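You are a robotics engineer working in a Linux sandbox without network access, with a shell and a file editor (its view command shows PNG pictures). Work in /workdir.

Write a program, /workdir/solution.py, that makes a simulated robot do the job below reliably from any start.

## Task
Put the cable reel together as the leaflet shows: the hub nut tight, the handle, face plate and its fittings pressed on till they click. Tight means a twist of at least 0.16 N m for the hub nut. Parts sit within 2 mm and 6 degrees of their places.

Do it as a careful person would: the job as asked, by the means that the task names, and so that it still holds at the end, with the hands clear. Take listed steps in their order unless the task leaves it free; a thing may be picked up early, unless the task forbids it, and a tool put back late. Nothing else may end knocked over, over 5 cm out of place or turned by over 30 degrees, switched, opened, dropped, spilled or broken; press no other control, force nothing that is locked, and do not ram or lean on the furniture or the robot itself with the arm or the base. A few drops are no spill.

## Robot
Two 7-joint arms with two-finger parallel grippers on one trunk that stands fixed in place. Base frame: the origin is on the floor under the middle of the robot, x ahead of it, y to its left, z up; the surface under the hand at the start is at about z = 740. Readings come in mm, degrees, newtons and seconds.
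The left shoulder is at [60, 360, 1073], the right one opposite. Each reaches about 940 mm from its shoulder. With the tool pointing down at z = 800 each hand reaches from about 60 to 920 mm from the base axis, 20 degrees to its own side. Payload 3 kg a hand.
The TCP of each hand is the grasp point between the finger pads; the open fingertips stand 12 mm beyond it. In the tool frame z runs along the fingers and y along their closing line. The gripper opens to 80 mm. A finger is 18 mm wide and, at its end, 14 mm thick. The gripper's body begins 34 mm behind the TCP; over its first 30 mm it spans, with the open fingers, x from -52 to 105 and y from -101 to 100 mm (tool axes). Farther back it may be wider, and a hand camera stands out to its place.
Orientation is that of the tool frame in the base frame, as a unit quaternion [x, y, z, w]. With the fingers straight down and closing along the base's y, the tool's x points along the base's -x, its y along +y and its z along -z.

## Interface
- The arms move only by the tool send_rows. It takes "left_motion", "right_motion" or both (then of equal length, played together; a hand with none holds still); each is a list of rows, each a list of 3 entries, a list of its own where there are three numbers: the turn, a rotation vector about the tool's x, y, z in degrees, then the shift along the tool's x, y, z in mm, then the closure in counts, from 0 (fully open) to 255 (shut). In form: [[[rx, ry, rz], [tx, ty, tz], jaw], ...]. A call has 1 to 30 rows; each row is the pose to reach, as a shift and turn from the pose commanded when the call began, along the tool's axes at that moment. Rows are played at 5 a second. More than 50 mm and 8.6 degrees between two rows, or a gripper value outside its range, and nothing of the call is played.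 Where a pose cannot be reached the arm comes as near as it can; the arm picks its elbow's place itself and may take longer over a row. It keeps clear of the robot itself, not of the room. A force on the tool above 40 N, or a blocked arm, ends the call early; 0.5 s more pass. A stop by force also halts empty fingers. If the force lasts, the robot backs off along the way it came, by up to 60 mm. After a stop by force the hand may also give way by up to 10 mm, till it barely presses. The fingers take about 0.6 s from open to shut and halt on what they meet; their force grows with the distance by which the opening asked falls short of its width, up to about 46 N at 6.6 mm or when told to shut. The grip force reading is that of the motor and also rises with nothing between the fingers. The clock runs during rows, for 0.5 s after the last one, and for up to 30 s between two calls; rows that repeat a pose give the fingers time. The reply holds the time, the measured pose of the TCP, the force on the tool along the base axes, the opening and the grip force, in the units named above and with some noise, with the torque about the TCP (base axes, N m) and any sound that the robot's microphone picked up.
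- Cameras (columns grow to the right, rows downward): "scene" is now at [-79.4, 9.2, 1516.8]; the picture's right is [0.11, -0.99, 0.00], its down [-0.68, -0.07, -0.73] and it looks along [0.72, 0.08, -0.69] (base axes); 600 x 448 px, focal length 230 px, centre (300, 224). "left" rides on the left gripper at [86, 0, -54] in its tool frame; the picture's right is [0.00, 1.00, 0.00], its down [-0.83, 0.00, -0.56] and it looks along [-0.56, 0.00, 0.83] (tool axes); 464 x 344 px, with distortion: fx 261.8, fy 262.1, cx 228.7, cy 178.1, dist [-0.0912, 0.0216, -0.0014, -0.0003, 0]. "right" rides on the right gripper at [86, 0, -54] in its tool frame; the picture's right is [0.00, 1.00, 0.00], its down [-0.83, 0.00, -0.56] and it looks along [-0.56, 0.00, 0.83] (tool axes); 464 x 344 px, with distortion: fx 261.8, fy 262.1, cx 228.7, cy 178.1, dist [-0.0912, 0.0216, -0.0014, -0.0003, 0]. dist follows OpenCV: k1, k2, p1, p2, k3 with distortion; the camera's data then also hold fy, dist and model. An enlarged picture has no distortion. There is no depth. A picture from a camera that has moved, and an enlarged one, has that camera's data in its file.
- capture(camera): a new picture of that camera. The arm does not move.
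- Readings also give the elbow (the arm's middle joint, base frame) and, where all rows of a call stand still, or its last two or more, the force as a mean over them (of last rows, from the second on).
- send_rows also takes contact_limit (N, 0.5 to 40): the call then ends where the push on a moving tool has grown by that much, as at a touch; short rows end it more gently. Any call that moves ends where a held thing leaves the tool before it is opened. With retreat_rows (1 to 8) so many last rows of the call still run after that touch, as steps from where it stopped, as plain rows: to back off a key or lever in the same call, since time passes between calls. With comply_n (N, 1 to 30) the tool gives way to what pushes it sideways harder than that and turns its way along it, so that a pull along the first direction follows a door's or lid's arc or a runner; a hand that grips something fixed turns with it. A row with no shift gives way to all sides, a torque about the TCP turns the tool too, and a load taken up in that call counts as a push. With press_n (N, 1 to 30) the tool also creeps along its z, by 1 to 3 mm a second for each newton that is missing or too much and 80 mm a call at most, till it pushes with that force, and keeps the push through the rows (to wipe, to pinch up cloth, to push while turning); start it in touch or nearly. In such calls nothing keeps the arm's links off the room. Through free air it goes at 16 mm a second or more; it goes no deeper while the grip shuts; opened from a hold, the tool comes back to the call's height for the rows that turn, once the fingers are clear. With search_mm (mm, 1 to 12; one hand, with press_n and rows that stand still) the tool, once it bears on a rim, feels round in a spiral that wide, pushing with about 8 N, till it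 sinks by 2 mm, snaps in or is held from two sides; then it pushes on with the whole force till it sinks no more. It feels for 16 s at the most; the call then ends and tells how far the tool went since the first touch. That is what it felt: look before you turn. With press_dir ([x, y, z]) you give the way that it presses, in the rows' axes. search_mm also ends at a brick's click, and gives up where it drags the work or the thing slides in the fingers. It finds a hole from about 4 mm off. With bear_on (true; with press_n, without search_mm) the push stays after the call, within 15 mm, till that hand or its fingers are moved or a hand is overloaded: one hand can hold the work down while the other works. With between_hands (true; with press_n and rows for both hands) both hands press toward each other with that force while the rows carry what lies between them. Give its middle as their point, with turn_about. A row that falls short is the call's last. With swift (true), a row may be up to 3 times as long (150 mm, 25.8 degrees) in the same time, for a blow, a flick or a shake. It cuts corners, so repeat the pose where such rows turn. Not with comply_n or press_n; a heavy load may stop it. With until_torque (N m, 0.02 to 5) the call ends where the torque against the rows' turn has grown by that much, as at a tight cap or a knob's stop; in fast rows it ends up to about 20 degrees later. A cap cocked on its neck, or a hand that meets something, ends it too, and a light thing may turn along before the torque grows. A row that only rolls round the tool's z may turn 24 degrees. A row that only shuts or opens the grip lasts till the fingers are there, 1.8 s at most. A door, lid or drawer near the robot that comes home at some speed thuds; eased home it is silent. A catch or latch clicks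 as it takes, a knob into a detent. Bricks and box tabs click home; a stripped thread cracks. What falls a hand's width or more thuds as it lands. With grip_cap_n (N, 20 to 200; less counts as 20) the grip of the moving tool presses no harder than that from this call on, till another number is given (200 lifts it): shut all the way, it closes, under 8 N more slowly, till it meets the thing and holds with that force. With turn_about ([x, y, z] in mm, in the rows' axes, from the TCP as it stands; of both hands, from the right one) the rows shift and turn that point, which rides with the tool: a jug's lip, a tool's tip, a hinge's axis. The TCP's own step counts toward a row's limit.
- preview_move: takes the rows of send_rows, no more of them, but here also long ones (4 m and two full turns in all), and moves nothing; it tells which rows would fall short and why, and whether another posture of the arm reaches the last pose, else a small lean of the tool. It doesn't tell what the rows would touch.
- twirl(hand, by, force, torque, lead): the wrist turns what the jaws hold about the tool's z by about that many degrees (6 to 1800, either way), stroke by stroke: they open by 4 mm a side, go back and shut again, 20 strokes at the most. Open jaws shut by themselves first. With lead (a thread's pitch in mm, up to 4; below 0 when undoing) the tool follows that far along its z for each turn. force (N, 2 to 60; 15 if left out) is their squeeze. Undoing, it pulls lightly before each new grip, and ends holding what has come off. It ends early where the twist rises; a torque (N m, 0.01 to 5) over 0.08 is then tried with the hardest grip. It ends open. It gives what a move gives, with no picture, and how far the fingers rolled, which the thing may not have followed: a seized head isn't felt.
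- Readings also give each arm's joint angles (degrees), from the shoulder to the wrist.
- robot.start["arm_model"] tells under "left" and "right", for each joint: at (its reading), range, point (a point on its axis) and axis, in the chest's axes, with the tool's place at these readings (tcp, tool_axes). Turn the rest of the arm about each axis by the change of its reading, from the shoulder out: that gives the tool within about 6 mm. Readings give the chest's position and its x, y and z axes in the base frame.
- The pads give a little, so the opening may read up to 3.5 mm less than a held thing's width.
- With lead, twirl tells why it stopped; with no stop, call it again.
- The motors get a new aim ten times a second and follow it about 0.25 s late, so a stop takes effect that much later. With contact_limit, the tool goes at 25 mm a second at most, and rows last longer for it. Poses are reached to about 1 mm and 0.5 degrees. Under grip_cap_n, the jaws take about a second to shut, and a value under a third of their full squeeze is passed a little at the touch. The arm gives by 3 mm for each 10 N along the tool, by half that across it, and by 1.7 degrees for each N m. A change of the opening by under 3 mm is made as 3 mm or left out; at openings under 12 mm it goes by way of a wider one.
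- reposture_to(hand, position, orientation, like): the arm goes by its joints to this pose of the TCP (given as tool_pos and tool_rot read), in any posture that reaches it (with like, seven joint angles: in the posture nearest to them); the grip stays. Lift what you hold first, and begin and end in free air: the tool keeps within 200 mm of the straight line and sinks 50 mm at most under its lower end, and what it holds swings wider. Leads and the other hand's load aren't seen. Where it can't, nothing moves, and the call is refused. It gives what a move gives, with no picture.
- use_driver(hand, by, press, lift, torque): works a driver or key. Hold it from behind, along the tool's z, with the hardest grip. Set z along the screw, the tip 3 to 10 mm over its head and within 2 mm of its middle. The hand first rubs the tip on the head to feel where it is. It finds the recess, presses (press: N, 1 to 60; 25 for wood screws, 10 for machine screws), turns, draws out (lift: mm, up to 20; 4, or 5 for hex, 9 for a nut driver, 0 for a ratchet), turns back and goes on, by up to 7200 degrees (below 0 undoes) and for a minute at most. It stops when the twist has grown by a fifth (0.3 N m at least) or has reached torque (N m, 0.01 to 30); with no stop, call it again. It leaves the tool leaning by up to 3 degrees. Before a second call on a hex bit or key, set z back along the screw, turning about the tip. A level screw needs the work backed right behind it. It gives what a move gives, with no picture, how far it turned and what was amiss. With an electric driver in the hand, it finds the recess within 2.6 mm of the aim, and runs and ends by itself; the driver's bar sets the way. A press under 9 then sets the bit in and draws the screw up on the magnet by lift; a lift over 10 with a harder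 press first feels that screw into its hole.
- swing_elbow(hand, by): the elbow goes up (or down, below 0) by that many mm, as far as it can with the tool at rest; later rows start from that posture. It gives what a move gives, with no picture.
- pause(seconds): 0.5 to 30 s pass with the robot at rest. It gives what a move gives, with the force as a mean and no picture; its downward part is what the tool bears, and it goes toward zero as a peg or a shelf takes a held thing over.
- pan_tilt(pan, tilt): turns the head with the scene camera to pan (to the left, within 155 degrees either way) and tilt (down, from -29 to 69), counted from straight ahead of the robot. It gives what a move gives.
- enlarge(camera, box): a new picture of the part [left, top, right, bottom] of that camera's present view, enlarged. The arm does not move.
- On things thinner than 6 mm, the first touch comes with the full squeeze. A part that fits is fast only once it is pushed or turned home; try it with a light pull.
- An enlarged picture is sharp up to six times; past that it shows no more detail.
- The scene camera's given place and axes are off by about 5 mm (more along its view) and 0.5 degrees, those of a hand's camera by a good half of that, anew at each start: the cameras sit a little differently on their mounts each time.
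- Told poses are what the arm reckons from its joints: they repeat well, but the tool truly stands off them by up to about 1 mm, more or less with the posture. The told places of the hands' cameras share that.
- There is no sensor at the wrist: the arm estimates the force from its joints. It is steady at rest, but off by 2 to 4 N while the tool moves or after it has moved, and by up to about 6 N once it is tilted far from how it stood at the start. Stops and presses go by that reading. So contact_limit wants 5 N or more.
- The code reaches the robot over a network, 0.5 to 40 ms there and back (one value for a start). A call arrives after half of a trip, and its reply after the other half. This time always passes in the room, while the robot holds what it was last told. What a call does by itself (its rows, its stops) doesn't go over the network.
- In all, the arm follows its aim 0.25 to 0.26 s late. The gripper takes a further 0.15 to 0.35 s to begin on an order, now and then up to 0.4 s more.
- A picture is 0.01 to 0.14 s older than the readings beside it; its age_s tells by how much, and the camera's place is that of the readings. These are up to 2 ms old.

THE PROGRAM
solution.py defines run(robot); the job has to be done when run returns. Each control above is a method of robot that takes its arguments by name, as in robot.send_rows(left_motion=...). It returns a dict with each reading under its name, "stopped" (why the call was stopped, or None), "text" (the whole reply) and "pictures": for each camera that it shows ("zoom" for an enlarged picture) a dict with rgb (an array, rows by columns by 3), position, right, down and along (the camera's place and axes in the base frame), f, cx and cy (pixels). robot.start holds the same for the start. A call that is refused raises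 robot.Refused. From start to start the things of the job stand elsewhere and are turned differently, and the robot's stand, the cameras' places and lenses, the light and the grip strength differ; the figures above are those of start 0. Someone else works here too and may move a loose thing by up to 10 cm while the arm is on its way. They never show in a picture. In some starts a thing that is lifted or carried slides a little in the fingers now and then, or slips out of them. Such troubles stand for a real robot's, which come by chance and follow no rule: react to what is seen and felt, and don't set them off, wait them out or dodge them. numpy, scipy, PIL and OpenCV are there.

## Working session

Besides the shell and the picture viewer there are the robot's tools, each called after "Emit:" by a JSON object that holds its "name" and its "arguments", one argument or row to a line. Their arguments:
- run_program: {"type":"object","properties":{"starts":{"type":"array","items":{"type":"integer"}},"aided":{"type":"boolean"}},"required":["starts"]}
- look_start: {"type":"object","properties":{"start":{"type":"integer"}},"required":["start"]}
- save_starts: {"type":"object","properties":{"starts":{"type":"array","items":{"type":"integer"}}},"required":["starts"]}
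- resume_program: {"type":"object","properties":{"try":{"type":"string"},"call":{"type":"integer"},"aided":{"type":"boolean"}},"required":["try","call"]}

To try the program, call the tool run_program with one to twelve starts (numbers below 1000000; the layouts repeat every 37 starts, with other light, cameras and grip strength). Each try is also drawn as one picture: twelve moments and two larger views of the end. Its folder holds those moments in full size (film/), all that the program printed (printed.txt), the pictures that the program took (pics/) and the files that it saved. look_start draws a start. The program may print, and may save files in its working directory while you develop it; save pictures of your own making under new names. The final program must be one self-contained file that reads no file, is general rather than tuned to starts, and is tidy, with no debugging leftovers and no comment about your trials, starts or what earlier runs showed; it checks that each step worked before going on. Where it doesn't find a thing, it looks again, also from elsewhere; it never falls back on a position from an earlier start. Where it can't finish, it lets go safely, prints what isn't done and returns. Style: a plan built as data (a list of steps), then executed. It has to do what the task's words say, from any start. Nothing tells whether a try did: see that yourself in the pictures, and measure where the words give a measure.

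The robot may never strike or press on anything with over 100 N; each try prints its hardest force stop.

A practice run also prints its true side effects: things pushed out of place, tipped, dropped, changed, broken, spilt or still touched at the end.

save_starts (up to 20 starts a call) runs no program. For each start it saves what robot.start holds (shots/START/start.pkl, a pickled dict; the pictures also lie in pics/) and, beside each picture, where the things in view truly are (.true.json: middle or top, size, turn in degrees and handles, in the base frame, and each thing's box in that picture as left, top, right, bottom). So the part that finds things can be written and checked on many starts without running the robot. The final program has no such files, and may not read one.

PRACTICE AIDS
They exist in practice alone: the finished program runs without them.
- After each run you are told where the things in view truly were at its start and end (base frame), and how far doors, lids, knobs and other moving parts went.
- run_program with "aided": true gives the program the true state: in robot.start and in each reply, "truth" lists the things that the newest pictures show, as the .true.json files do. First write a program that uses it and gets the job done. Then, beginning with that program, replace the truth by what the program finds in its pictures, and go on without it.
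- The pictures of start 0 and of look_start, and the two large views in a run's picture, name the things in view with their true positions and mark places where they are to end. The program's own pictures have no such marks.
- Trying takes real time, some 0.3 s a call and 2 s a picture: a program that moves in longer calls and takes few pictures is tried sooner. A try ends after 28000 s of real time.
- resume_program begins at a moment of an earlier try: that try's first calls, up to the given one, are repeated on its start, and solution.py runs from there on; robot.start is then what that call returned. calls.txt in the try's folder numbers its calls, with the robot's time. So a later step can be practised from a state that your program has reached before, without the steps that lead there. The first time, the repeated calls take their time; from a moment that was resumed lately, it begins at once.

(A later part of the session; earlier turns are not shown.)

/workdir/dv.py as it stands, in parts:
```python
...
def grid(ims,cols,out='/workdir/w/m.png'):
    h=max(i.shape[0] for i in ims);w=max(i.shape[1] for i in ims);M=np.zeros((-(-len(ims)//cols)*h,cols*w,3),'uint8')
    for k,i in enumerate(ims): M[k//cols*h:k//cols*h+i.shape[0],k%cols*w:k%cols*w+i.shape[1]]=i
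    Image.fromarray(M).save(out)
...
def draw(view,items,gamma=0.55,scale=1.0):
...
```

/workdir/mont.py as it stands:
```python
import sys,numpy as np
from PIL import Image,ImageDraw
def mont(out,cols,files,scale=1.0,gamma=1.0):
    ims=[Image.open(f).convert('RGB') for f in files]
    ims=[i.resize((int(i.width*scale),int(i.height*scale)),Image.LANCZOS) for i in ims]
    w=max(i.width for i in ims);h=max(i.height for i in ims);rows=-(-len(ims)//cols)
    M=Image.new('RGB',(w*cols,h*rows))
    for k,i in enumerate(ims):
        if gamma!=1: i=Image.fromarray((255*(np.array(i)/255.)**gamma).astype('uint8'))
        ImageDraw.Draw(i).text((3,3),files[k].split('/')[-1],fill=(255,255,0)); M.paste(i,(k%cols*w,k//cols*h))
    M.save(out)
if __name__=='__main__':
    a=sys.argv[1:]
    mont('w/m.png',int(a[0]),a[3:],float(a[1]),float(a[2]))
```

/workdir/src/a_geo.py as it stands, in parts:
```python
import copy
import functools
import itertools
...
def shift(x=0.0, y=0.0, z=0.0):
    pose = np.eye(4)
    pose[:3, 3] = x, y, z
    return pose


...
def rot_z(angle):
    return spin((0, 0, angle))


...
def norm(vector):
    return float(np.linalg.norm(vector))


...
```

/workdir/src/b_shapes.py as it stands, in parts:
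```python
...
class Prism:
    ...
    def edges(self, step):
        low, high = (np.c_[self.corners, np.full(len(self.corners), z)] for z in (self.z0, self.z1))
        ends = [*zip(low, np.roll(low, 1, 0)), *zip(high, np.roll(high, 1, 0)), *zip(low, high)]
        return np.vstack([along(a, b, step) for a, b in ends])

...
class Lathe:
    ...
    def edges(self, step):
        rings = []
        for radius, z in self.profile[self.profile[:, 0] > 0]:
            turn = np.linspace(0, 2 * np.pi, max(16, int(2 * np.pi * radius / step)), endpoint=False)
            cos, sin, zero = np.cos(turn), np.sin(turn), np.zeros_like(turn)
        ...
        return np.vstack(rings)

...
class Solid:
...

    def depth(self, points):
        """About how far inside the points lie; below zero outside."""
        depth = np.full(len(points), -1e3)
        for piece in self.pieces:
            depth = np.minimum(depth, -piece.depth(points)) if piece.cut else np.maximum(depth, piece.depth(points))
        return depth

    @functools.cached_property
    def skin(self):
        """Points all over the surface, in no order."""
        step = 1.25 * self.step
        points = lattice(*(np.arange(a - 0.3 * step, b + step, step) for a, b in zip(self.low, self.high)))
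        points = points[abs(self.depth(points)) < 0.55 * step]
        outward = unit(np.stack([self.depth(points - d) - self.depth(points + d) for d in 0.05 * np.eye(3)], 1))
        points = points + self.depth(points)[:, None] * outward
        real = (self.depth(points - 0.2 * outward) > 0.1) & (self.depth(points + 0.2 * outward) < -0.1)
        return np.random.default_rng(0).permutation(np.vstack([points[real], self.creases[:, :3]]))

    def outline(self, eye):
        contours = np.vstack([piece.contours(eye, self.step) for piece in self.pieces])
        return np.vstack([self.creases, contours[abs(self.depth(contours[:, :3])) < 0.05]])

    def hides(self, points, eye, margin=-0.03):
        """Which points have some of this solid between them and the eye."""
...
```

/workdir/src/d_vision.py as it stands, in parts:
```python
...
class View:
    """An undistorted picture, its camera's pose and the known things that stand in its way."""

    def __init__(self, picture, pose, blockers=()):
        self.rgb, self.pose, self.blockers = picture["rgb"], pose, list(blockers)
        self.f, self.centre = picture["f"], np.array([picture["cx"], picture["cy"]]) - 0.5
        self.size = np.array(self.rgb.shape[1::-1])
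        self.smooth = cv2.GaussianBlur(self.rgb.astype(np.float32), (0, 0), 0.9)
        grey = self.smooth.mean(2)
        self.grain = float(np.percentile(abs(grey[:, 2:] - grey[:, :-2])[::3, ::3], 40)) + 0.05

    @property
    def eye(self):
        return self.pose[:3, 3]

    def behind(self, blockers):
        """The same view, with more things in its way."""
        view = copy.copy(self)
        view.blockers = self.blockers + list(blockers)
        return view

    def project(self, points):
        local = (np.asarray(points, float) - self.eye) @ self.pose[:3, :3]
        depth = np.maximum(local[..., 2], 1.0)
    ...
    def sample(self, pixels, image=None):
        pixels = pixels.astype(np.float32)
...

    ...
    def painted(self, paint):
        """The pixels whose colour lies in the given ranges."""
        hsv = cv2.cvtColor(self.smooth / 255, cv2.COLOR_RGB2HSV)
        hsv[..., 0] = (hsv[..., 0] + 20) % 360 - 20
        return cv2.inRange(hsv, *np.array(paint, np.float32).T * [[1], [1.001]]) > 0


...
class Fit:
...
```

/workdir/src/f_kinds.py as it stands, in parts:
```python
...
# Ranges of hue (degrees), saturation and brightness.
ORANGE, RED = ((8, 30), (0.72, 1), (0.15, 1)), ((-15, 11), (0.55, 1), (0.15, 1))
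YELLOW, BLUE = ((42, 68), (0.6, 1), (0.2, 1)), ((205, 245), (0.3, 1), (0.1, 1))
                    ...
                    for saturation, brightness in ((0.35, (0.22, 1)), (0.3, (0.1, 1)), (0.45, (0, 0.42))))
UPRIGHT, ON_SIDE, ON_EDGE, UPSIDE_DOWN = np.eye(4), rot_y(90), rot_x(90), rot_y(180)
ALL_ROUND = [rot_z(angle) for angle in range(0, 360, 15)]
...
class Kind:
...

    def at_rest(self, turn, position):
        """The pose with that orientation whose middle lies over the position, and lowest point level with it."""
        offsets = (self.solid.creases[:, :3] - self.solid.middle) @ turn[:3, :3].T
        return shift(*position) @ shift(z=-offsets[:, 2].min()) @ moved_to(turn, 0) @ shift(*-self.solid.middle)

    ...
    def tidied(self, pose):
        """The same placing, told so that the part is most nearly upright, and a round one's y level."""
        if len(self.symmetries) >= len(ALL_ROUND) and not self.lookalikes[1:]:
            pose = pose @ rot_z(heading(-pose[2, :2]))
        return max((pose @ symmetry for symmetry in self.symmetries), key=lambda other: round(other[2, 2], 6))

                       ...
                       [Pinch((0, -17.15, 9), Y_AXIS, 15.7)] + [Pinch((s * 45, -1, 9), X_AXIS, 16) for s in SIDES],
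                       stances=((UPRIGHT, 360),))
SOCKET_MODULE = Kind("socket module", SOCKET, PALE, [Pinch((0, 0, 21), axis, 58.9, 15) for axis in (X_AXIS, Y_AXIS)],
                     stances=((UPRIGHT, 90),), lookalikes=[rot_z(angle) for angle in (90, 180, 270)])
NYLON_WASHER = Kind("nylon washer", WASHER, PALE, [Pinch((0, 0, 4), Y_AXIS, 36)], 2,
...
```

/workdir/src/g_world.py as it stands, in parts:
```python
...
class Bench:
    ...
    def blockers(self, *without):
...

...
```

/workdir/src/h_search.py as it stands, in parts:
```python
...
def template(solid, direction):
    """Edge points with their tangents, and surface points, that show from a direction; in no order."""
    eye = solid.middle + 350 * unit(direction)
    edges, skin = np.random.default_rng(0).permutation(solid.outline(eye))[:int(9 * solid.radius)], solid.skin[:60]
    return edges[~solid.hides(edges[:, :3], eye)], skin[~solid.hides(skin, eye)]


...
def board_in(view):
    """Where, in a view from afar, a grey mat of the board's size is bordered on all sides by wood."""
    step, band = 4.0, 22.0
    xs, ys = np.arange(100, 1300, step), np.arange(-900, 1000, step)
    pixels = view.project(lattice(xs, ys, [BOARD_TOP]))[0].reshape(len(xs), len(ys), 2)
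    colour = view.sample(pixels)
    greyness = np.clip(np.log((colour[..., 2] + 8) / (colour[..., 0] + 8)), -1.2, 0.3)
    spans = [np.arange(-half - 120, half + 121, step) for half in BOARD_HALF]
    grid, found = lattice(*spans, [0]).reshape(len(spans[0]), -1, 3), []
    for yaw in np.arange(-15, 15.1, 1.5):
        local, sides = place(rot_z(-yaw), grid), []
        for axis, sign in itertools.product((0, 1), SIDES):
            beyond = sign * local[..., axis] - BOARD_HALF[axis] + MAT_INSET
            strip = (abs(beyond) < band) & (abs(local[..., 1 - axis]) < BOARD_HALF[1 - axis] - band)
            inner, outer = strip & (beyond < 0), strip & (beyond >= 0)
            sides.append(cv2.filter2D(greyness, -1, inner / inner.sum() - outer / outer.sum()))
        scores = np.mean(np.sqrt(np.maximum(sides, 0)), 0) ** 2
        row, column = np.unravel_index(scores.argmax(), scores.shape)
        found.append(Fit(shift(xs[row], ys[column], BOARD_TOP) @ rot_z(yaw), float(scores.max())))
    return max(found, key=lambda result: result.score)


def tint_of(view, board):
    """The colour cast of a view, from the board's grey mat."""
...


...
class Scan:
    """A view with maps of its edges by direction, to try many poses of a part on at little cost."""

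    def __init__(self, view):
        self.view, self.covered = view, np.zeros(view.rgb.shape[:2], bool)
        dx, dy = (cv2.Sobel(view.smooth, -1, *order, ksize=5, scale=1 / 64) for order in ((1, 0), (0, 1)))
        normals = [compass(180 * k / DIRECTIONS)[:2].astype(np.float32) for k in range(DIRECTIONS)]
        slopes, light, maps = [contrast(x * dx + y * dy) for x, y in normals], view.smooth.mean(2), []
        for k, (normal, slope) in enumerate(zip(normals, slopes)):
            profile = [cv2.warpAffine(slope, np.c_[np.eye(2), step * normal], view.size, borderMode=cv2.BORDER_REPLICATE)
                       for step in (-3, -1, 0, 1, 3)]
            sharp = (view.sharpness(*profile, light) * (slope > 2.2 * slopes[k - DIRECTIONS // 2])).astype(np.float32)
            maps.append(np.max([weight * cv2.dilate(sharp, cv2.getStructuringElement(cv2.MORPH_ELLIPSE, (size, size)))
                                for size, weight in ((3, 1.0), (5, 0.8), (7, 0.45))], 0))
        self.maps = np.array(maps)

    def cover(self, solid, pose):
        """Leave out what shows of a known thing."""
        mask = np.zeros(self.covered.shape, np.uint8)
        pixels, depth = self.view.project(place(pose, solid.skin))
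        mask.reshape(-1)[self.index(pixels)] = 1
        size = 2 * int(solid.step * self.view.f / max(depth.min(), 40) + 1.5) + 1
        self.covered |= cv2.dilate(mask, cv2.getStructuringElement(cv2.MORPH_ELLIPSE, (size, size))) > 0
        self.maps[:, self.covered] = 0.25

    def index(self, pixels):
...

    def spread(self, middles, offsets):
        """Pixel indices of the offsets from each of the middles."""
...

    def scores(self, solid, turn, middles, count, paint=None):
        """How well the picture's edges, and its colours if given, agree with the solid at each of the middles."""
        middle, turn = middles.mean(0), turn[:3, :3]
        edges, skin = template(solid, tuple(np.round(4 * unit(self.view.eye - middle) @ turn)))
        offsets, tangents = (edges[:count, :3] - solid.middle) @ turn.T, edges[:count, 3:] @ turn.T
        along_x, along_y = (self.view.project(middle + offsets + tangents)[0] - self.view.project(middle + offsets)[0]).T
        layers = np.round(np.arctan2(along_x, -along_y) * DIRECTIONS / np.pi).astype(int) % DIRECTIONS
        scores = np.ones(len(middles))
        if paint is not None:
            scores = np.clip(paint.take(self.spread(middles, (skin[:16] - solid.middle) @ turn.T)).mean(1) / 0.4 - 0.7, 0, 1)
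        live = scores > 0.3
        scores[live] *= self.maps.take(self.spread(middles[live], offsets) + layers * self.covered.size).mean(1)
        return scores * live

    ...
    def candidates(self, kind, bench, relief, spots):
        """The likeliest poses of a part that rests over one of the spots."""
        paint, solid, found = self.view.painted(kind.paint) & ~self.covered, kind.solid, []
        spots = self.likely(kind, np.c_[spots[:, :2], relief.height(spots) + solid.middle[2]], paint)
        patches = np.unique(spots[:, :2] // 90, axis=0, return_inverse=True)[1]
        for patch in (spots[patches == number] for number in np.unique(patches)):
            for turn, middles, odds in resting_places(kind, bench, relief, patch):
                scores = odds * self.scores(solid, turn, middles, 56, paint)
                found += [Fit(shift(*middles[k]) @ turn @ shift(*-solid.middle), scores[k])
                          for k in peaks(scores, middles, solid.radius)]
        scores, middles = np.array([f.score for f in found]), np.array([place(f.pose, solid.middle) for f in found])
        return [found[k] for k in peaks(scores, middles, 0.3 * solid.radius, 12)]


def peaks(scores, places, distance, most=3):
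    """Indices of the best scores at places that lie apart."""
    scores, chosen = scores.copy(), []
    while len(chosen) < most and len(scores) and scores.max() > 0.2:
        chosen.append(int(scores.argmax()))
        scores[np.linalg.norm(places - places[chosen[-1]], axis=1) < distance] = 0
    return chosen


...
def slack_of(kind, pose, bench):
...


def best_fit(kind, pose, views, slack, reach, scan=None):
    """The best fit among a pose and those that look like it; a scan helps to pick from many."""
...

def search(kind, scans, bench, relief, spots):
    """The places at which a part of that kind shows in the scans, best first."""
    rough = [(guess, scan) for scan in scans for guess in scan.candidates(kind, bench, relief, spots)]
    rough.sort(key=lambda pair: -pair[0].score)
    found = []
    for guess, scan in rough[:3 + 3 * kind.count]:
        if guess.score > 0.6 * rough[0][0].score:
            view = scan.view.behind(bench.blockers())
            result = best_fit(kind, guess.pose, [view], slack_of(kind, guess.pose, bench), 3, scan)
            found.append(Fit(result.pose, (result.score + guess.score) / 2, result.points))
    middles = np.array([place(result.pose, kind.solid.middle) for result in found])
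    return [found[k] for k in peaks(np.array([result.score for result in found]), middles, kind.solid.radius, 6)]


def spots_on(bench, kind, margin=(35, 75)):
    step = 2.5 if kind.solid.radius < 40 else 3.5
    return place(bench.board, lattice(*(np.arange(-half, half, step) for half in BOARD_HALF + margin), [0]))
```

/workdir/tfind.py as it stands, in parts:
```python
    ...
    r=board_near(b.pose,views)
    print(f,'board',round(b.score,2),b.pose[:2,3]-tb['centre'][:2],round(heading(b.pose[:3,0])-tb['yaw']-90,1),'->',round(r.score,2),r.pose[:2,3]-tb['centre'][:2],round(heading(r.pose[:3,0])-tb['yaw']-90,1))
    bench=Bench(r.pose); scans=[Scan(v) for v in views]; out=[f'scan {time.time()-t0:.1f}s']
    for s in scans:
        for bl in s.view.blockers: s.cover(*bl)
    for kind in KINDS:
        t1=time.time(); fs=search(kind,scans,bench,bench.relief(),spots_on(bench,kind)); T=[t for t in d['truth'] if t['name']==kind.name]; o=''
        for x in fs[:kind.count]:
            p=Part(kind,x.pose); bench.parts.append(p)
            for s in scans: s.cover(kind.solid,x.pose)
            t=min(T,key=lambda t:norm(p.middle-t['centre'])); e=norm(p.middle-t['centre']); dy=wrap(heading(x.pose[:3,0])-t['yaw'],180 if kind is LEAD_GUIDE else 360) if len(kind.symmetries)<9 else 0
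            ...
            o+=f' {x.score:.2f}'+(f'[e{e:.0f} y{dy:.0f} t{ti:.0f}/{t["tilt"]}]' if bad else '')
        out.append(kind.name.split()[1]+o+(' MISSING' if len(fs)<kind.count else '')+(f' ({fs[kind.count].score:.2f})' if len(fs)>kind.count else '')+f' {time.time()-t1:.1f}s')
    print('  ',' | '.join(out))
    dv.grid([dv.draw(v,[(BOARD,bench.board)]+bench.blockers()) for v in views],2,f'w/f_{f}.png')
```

```bash
cd /workdir && python - <<'EOF'
p='/workdir/src/h_search.py'; s=open(p).read()
s=s.replace('''    colour = view.sample(pixels)
    greyness = np.clip(np.log((colour[..., 2] + 8) / (colour[..., 0] + 8)), -1.2, 0.3)
''','''    red, green, blue = np.moveaxis(np.log(view.sample(pixels) + 8), 2, 0)
    greyness = np.clip(blue - red - np.maximum(2 * green - red - blue, 0), -0.9, 0.3)
''')
s=s.replace('''    def __init__(self, view):
        self.view, self.covered = view, np.zeros(view.rgb.shape[:2], bool)
''','''    def __init__(self, source, distance=None):
        self.source = source
        self.view = view = source if distance is None else source.shrunk(min(1.6 * distance / source.f, 1))
        self.covered = np.zeros(view.rgb.shape[:2], bool)
''')
s=s.replace('''        self.maps = np.array(maps)
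''','''        self.maps = np.array(maps)
        for solid, pose in view.blockers:
            self.cover(solid, pose)
''')
a=s.index("        scores, middles = np.array([f.score for f in found])"); b=s.index("def peaks")
s=s[:a]+"        return found\n\n\n"+s[b:]
s=s.replace('''                found += [Fit(shift(*middles[k]) @ turn @ shift(*-solid.middle), scores[k])
                          for k in peaks(scores, middles, solid.radius)]''','''                found += [(scores[k], shift(*middles[k]) @ turn @ shift(*-solid.middle), self)
                          for k in peaks(scores, middles, solid.radius, 3)]''')
s=s.replace("def peaks(scores, places, distance, most=3):","def peaks(scores, places, distance, most):")
s=s.replace('"""The likeliest poses of a part that rests over one of the spots."""','"""Likely poses of a part that rests over one of the spots, each as score, pose and this scan."""')
a=s.index("def search(kind"); b=s.index("def spots_on")
s=s[:a]+'''def search(kind, scans, bench, relief, spots, views=None, most=1):
    """Fits at the places where a part of that kind shows, best first; in the views, if given, else each in its scan."""
    guesses = [guess for scan in scans for guess in scan.candidates(kind, bench, relief, spots)]
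    if not guesses:
        return []
    scores, poses = (np.array([guess[k] for guess in guesses]) for k in (0, 1))
    radius, middles, found = kind.solid.radius, poses[:, :3, :3] @ kind.solid.middle + poses[:, :3, 3], []
    traits = np.c_[middles, radius * poses[:, :3, 2], radius * poses[:, :3, 0] * (not kind.is_round)]
    for peak in peaks(scores, middles, 1.1 * radius, most + 2):
        if scores[peak] > 0.55 * scores.max():
            nearby = (np.linalg.norm(middles - middles[peak], axis=1) < 0.6 * radius) & (scores > 0.7 * scores[peak])
            fits = []
            for k in peaks(scores * nearby, traits, 0.3 * radius, 4):
                score, pose, scan = guesses[k]
                result = best_fit(kind, pose, views or [scan.source], slack_of(kind, pose, bench), 3, scan)
                fits.append(Fit(result.pose, 0.75 * result.score + 0.25 * score, result.points))
            found.append(max(fits, key=lambda result: result.score))
    return sorted(found, key=lambda result: -result.score)


'''+s[b:]
s=s.replace('''        self.maps[:, self.covered] = 0.25
''','''        self.maps[:, self.covered] = 0.25
''')
open(p,'w').write(s)
p='/workdir/src/d_vision.py'; s=open(p).read()
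s=s.replace('''    def __init__(self, picture, pose, blockers=()):
        self.rgb, self.pose, self.blockers = picture["rgb"], pose, list(blockers)''','''    def __init__(self, picture, pose, blockers=(), tint=1.0):
        self.rgb, self.pose, self.blockers, self.tint = picture["rgb"], pose, list(blockers), tint''')
s=s.replace('''    def behind(self, blockers):
        """The same view, with more things in its way."""
        view = copy.copy(self)
        view.blockers = self.blockers + list(blockers)
        return view
''','''    def shrunk(self, scale):
        rgb = cv2.resize(self.rgb.astype(np.float32), None, fx=scale, fy=scale, interpolation=cv2.INTER_AREA)
        cx, cy = scale * (self.centre + 0.5)
        view = View({"rgb": rgb, "f": scale * self.f, "cx": cx, "cy": cy}, self.pose, self.blockers, self.tint)
        view.grain = self.grain
        return view
''')
s=s.replace("cv2.cvtColor(self.smooth / 255, cv2.COLOR_RGB2HSV)","cv2.cvtColor((self.smooth / self.tint / 255).astype(np.float32), cv2.COLOR_RGB2HSV)")
s=s.replace("cv2.inRange(hsv, *np.array(paint, np.float32).T * [[1], [1.001]]) > 0","cv2.inRange(hsv, *np.array(paint, float).T) > 0")
open(p,'w').write(s)
p='/workdir/src/a_geo.py'; s=open(p).read()
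s=s.replace("import copy\n","")
open(p,'w').write(s)
p='/workdir/src/f_kinds.py'; s=open(p).read()
a=s.index("ORANGE, RED ="); b=s.index("UPRIGHT, ON_SIDE")
s=s[:a]+'''ORANGE, RED = ((8, 28), (0.7, 1), (0.12, 2)), ((-15, 9), (0.5, 1), (0.12, 2))
YELLOW, BLUE = ((42, 68), (0.5, 1), (0.15, 2)), ((205, 245), (0.25, 1), (0.1, 2))
PALE, GREY, DARK = (((-20, 340), (0, saturation), brightness)
                    for saturation, brightness in ((0.27, (0.2, 2)), (0.22, (0.08, 1)), (0.28, (0, 0.45))))
'''+s[b:]
s=s.replace('''                     stances=((UPRIGHT, 90),), lookalikes=[rot_z(angle) for angle in (90, 180, 270)])''','''                     stances=((UPRIGHT, 360),))''')
s=s.replace('''    def at_rest(self''','''    @property
    def is_round(self):
        return len(self.symmetries) >= len(ALL_ROUND)

    def at_rest(self''')
s=s.replace("if len(self.symmetries) >= len(ALL_ROUND) and not self.lookalikes[1:]:","if self.is_round:")
open(p,'w').write(s)
p='/workdir/tfind.py'; s=open(p).read()
s=s.replace('''scans=[Scan(v) for v in views]; out=[f'scan {time.time()-t0:.1f}s']
    for s in scans:
        for bl in s.view.blockers: s.cover(*bl)
''','''out=[]
    for v in views: v.tint=tint_of(v,bench.board)
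    scans=[Scan(v) for v in views]
''').replace("spots_on(bench,kind))","spots_on(bench,kind),most=kind.count)").replace("for s in scans: s.cover(kind.solid,x.pose)","for s in scans: s.cover(kind.solid,x.pose); s.source.blockers.append((kind.solid,x.pose))").replace("dv.grid([dv.draw(v,","[v.blockers.clear() for v in views]; dv.grid([dv.draw(v,")
s=s.replace("    print(f,'board'","    o0=(f,'board'").replace("print('  ',' | '.join(out))","print(f[4:],o0[6],o0[7],' | '.join(out),f'{time.time()-t0:.0f}s')")
open(p,'w').write(s)
EOF
export OMP_NUM_THREADS=1; (python tfind.py 017_start{0,1,2,3,4,5,6,7} > w/a.txt 2>&1 &  python tfind.py 017_start9 018_start{8,10,12,13,15,17,19} > w/b.txt 2>&1; wait); cat w/a.txt w/b.txt | sed -E 's/ [0-9]+\.[0-9]s//g; s/0\././g'
```

```text
start0 .51 [-4.5  2.9] shell .62 (.19) | plate .77 | drum .79 | handle .66 (.55) | module .81 (.34) | nut .68 | washer .78 .76 | cap .78 | lens .80 | guide .80 (.14) | peg .83 .81 .73[e426 y0 t90/90] (.73) 40s
start1 .52 [-.3  .8] shell .69 | plate .78 | drum .78 | handle .55[e565 y117 t2/0] (.37) | module .74 (.63) | nut .70 | washer .85[e1 y0 t15/0] .80 | cap .86 | lens .73 | guide .82 (.13) | peg .80 .77 .76 (.50) 29s
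start2 .43 [-.3  .5] shell .68 (.20) | plate .76 | drum .84 | handle .75 (.69) | module .80 (.38) | nut .62 | washer .86 .76[e32 y0 t0/0] (.75) | cap .81 | lens .80 | guide .74 (.13) | peg .79 .79 .78 (.64) 31s
start3 .51 [-1.2  .2] shell .66 (.15) | plate .73 | drum .86 | handle .70 (.24) | module .67 (.12) | nut .66 | washer .78 .72 | cap .63[e5 y0 t90/0] | lens .79 | guide .88 (.55) | peg .87 .77 .71 32s
start4 .52 [-.8  .3] shell .69 (.18) | plate .78 | drum .86 | handle .87 | module .85 (.33) | nut .67 | washer .86 .85[e1 y0 t15/0] | cap .78 | lens .79 | guide .62 (.13) | peg .78 .76 MISSING 28s
start5 .53 [-1.3 -.7] shell .62 (.47) | plate .76 | drum .86 | handle .68 (.29) | module .69 (.11) | nut .69 (.41) | washer .88 .86 | cap .83 | lens .84 | guide .60 (.14) | peg .85 .80 .78 (.54) 31s
start6 .43 [ .7 -.2] shell .65 (.15) | plate .71 | drum .79 | handle .82 (.12) | module .75 (.37) | nut .50[e5 y0 t6/40] | washer .74 .74 | cap .77 | lens .74 | guide .51[e2 y-2 t82/0] (.13) | peg .78 .72 .69 (.13) 28s
start7 .51 [-.2  .5] shell .66 | plate .69 | drum .85 | handle .86 | module .67 (.14) | nut .67 | washer .83 .80[e2 y0 t19/0] | cap .75 | lens .74 | guide .64 (.14) | peg .78 .76 .73 26s
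start9 .47 [-1.2  .7] shell .64 (.18) | plate .74 | drum .86 | handle .78 | module .80 (.52) | nut .67 | washer .82 .80[e2 y0 t16/0] | cap .86 | lens .75 | guide .69 (.14) | peg .78[e7 y0 t90/90] .73 .15[e199 y0 t90/90] 37s
start8 .43 [-1.  -.8] shell .65 | plate .66 (.21) | drum .84 | handle .70 (.61) | module .70 (.12) | nut .66 | washer .85[e1 y0 t18/0] .85 | cap .70 | lens .74 | guide .62 (.14) | peg .71 .69 .48 (.11) 31s
start10 .51 [-.3  .2] shell .71 (.19) | plate .76 | drum .88 | handle .73 (.25) | module .77 (.13) | nut .67 | washer .88 .83 | cap .79 | lens .83 | guide .85 (.15) | peg .89 .84 .73[e7 y0 t100/127] (.14) 34s
start12 .53 [-.5  1.8] shell .70 | plate .74 | drum .88 | handle .63 (.61) | module .80 (.14) | nut .64 | washer .84 .60 | cap .78 | lens .79 | guide .64 (.13) | peg .68 .41[e45 y0 t90/90] .38[e489 y0 t90/90] (.34) 33s
start13 .52 [-.   .6] shell .58 (.18) | plate .72 | drum .82 | handle .74 (.43) | module .91 | nut .60 (.46) | washer .85 .80 | cap .81 | lens .71 | guide .76 (.13) | peg .76 .70 .56[e6 y0 t23/62] (.36) 32s
start15 .48 [-.3  .1] shell .69 (.57) | plate .76 | drum .90 | handle .78 (.11) | module .72 (.33) | nut .65 | washer .86 .83 | cap .79 | lens .76 | guide .82 (.51) | peg .77 .68 .13[e208 y0 t90/90] 28s
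start17 .6 [ .4 -.2] shell .66 (.17) | plate .77 | drum .87 | handle .56 (.22) | module .79 (.50) | nut .61 | washer .85 .82 | cap .78 | lens .82 | guide .77 (.57) | peg .79 .67 .38[e22 y0 t90/90] (.35) 32s
start19 .43 [-.6  1.7] shell .59 (.16) | plate .69 | drum .78 | handle .56 (.11) | module .79 (.35) | nut .60 | washer .84 .77 | cap .78 | lens .80 | guide .59 (.13) | peg .74 .13[e255 y0 t90/90] MISSING 28s
```

```bash
cd /workdir && python - <<'EOF'
p='/workdir/src/b_shapes.py'; s=open(p).read()
s=s.replace('''    def outline(self, eye):
        contours''','''    @functools.cached_property
    def core(self):
        """A few points well inside, which show the solid's colour from any side."""
        points = np.random.default_rng(0).uniform(self.low, self.high, (3000, 3))
        depth = self.depth(points)
        return points[depth > min(0.45 * depth.max(), 2.5)][:20]

    def outline(self, eye):
        contours''')
open(p,'w').write(s)
p='/workdir/src/h_search.py'; s=open(p).read()
s=s.replace('''    """Edge points with their tangents, and surface points, that show from a direction; in no order."""''','''    """Edge points, with their tangents, that show from a direction; in no order."""''')
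s=s.replace('''    edges, skin = np.random.default_rng(0).permutation(solid.outline(eye))[:int(9 * solid.radius)], solid.skin[:60]
    return edges[~solid.hides(edges[:, :3], eye)], skin[~solid.hides(skin, eye)]''','''    edges = np.random.default_rng(0).permutation(solid.outline(eye))[:max(int(9 * solid.radius), 200)]
    return edges[~solid.hides(edges[:, :3], eye)]''')
s=s.replace("edges, skin = template(","edges = template(")
s=s.replace("np.clip(paint.take(self.spread(middles, (skin[:16] - solid.middle) @ turn.T)).mean(1) / 0.4 - 0.7, 0, 1)","np.clip(2.2 * paint.take(self.spread(middles, (solid.core - solid.middle) @ turn.T)).mean(1) - 0.9, 0, 1)")
open(p,'w').write(s)
EOF
export OMP_NUM_THREADS=1; (python tfind.py 017_start{0,1,2,3,4,5,6,7} > w/a.txt 2>&1 &  python tfind.py 017_start9 018_start{8,10,12,13,15,17,19} > w/b.txt 2>&1; wait); cat w/a.txt w/b.txt | sed -E 's/ [0-9]+\.[0-9]s//g; s/0\././g; s/shell.*handle/handle/'
```

```text
start0 .51 [-4.5  2.9] handle .68 (.42) | module .81 (.12) | nut .68 | washer .78 .76 | cap .84 | lens .80 | guide .80 (.14) | peg .83 .81 .74 (.46) 31s
start1 .52 [-.3  .8] handle .53 (.16) | module .74 (.11) | nut .70 (.44) | washer .85[e1 y0 t15/0] .80 | cap .86 | lens .73 | guide .82 (.12) | peg .80 .78 .76 26s
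start2 .43 [-.3  .5] handle .75 | module .80 (.38) | nut .62 | washer .86 .76[e32 y0 t0/0] (.76) | cap .83 | lens .80 | guide .74 (.13) | peg .79 .79 .78 (.63) 29s
start3 .51 [-1.2  .2] handle .72 (.22) | module .67 (.29) | nut .66 | washer .78 .72 | cap .81 | lens .79 | guide .88 (.55) | peg .87 .77 .71 27s
start4 .52 [-.8  .3] handle .87 | module .85 (.12) | nut .67 (.45) | washer .86 .85[e1 y0 t15/0] | cap .81 | lens .82 | guide .62 (.12) | peg .81 .78 .76 27s
start5 .53 [-1.3 -.7] handle .68 (.31) | module .69 (.11) | nut .69 (.41) | washer .88 .86 | cap .85 | lens .84 | guide .60 (.13) | peg .85 .80 .78 (.62) 29s
start6 .43 [ .7 -.2] handle .82 | module .75 (.30) | nut .50[e4 y0 t6/40] | washer .74 .74 | cap .82 | lens .74 | guide .64 (.13) | peg .79 .78 .69 (.38) 28s
start7 .51 [-.2  .5] handle .86 | module .67 (.14) | nut .67 | washer .83 .82[e2 y0 t18/0] | cap .78 | lens .76 | guide .64 (.14) | peg .78 .78 .76 26s
start9 .47 [-1.2  .7] handle .78 | module .80 (.51) | nut .67 | washer .82 .80[e2 y0 t16/0] | cap .86 | lens .75 | guide .69 (.14) | peg .81 .78[e7 y0 t90/90] .78 (.48) 30s
start8 .43 [-1.  -.8] handle .70 (.61) | module .70 (.34) | nut .66 | washer .85[e1 y0 t18/0] .85 | cap .80 | lens .76 | guide .62 (.14) | peg .71 .69 .63 (.49) 27s
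start10 .51 [-.3  .2] handle .73 (.34) | module .77 (.13) | nut .67 | washer .88 .83 | cap .84 | lens .83 | guide .85 (.15) | peg .89 .84 .74[e7 y0 t101/127] (.15) 31s
start12 .53 [-.5  1.8] handle .63 (.61) | module .80 (.14) | nut .64 | washer .84 .77 | cap .80 | lens .79 | guide .64 (.13) | peg .89 .76 .76 (.47) 28s
start13 .52 [-.   .6] handle .74 (.20) | module .91 | nut .60 (.46) | washer .85 .80 | cap .83 | lens .71 | guide .76 (.12) | peg .77 .76 .67[e7 y0 t95/62] (.66) 30s
start15 .48 [-.3  .1] handle .80 (.11) | module .72 (.58) | nut .65 | washer .86 .83 | cap .80 | lens .76 | guide .82 (.55) | peg .80 .77 .68 (.39) 28s
start17 .6 [ .4 -.2] handle .56 (.22) | module .79 (.48) | nut .61 | washer .85 .82 | cap .83 | lens .84 | guide .77 (.57) | peg .83 .79 .67 (.38) 31s
start19 .43 [-.6  1.7] handle .56 | module .79 (.35) | nut .60 | washer .84 .77 | cap .80 | lens .80 | guide .59 (.13) | peg .81 .74 .62 (.41) 30s
```

```bash
cd /workdir && sed -i "s|f' ({fs\[kind.count\].score:.2f})'|f' ({fs[kind.count].score:.2f} {place(inverse(bench.board)@fs[kind.count].pose,kind.solid.middle).round()} d{min(norm(place(fs[kind.count].pose,kind.solid.middle)-t[\"centre\"]) for t in T):.0f})'|" tfind.py && export OMP_NUM_THREADS=1; (python tfind.py 017_start{2,5} > w/a.txt 2>&1 &  python tfind.py 018_start{8,13} > w/b.txt 2>&1; wait); cat w/a.txt w/b.txt | sed -E 's/ [0-9]+\.[0-9]s//g; s/0\././g; s/shell.*handle/handle/'; python mont.py 1 0.8 1 w/f_017_start2.png w/f_018_start8.png
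```

```text
start2 .43 [-.3  .5] handle .75 | module .80 (.38 [-155.   74.   12.] d68) | nut .62 | washer .86 .76[e32 y0 t0/0] (.76 [-186.  296.    4.] d2) | cap .83 | lens .80 | guide .74 (.13 [ 213. -13.  129.] d454) | peg .79 .79 .78 (.63 [-183.  302.    3.] d494) 32s
start5 .53 [-1.3 -.7] handle .68 (.31 [177. 141. 111.] d356) | module .69 (.11 [209. 144. 123.] d472) | nut .69 (.41 [-184.  -43.   15.] d18) | washer .88 .86 | cap .85 | lens .84 | guide .60 (.13 [ 21. -17.  132.] d543) | peg .85 .80 .78 (.62 [-17. -385.    7.] d24) 31s
start8 .43 [-1.  -.8] handle .70 (.61 [176. 145. 111.] d375) | module .70 (.34 [-155.   71.   12.] d206) | nut .66 | washer .85[e1 y0 t18/0] .85 | cap .80 | lens .76 | guide .62 (.14 [21. 243. 132.] d382) | peg .71 .69 .63 (.49 [-138. -396.    2.] d15) 32s
start13 .52 [-.   .6] handle .74 (.20 [-217.  199.   1.] d202) | module .91 | nut .60 (.46 [-189.  -68.   1.] d9) | washer .85 .80 | cap .83 | lens .71 | guide .76 (.12 [212. 133. 132.] d377) | peg .77 .76 .67[e7 y0 t95/62] (.66 [-192. -211.    7.] d6) 32s
```

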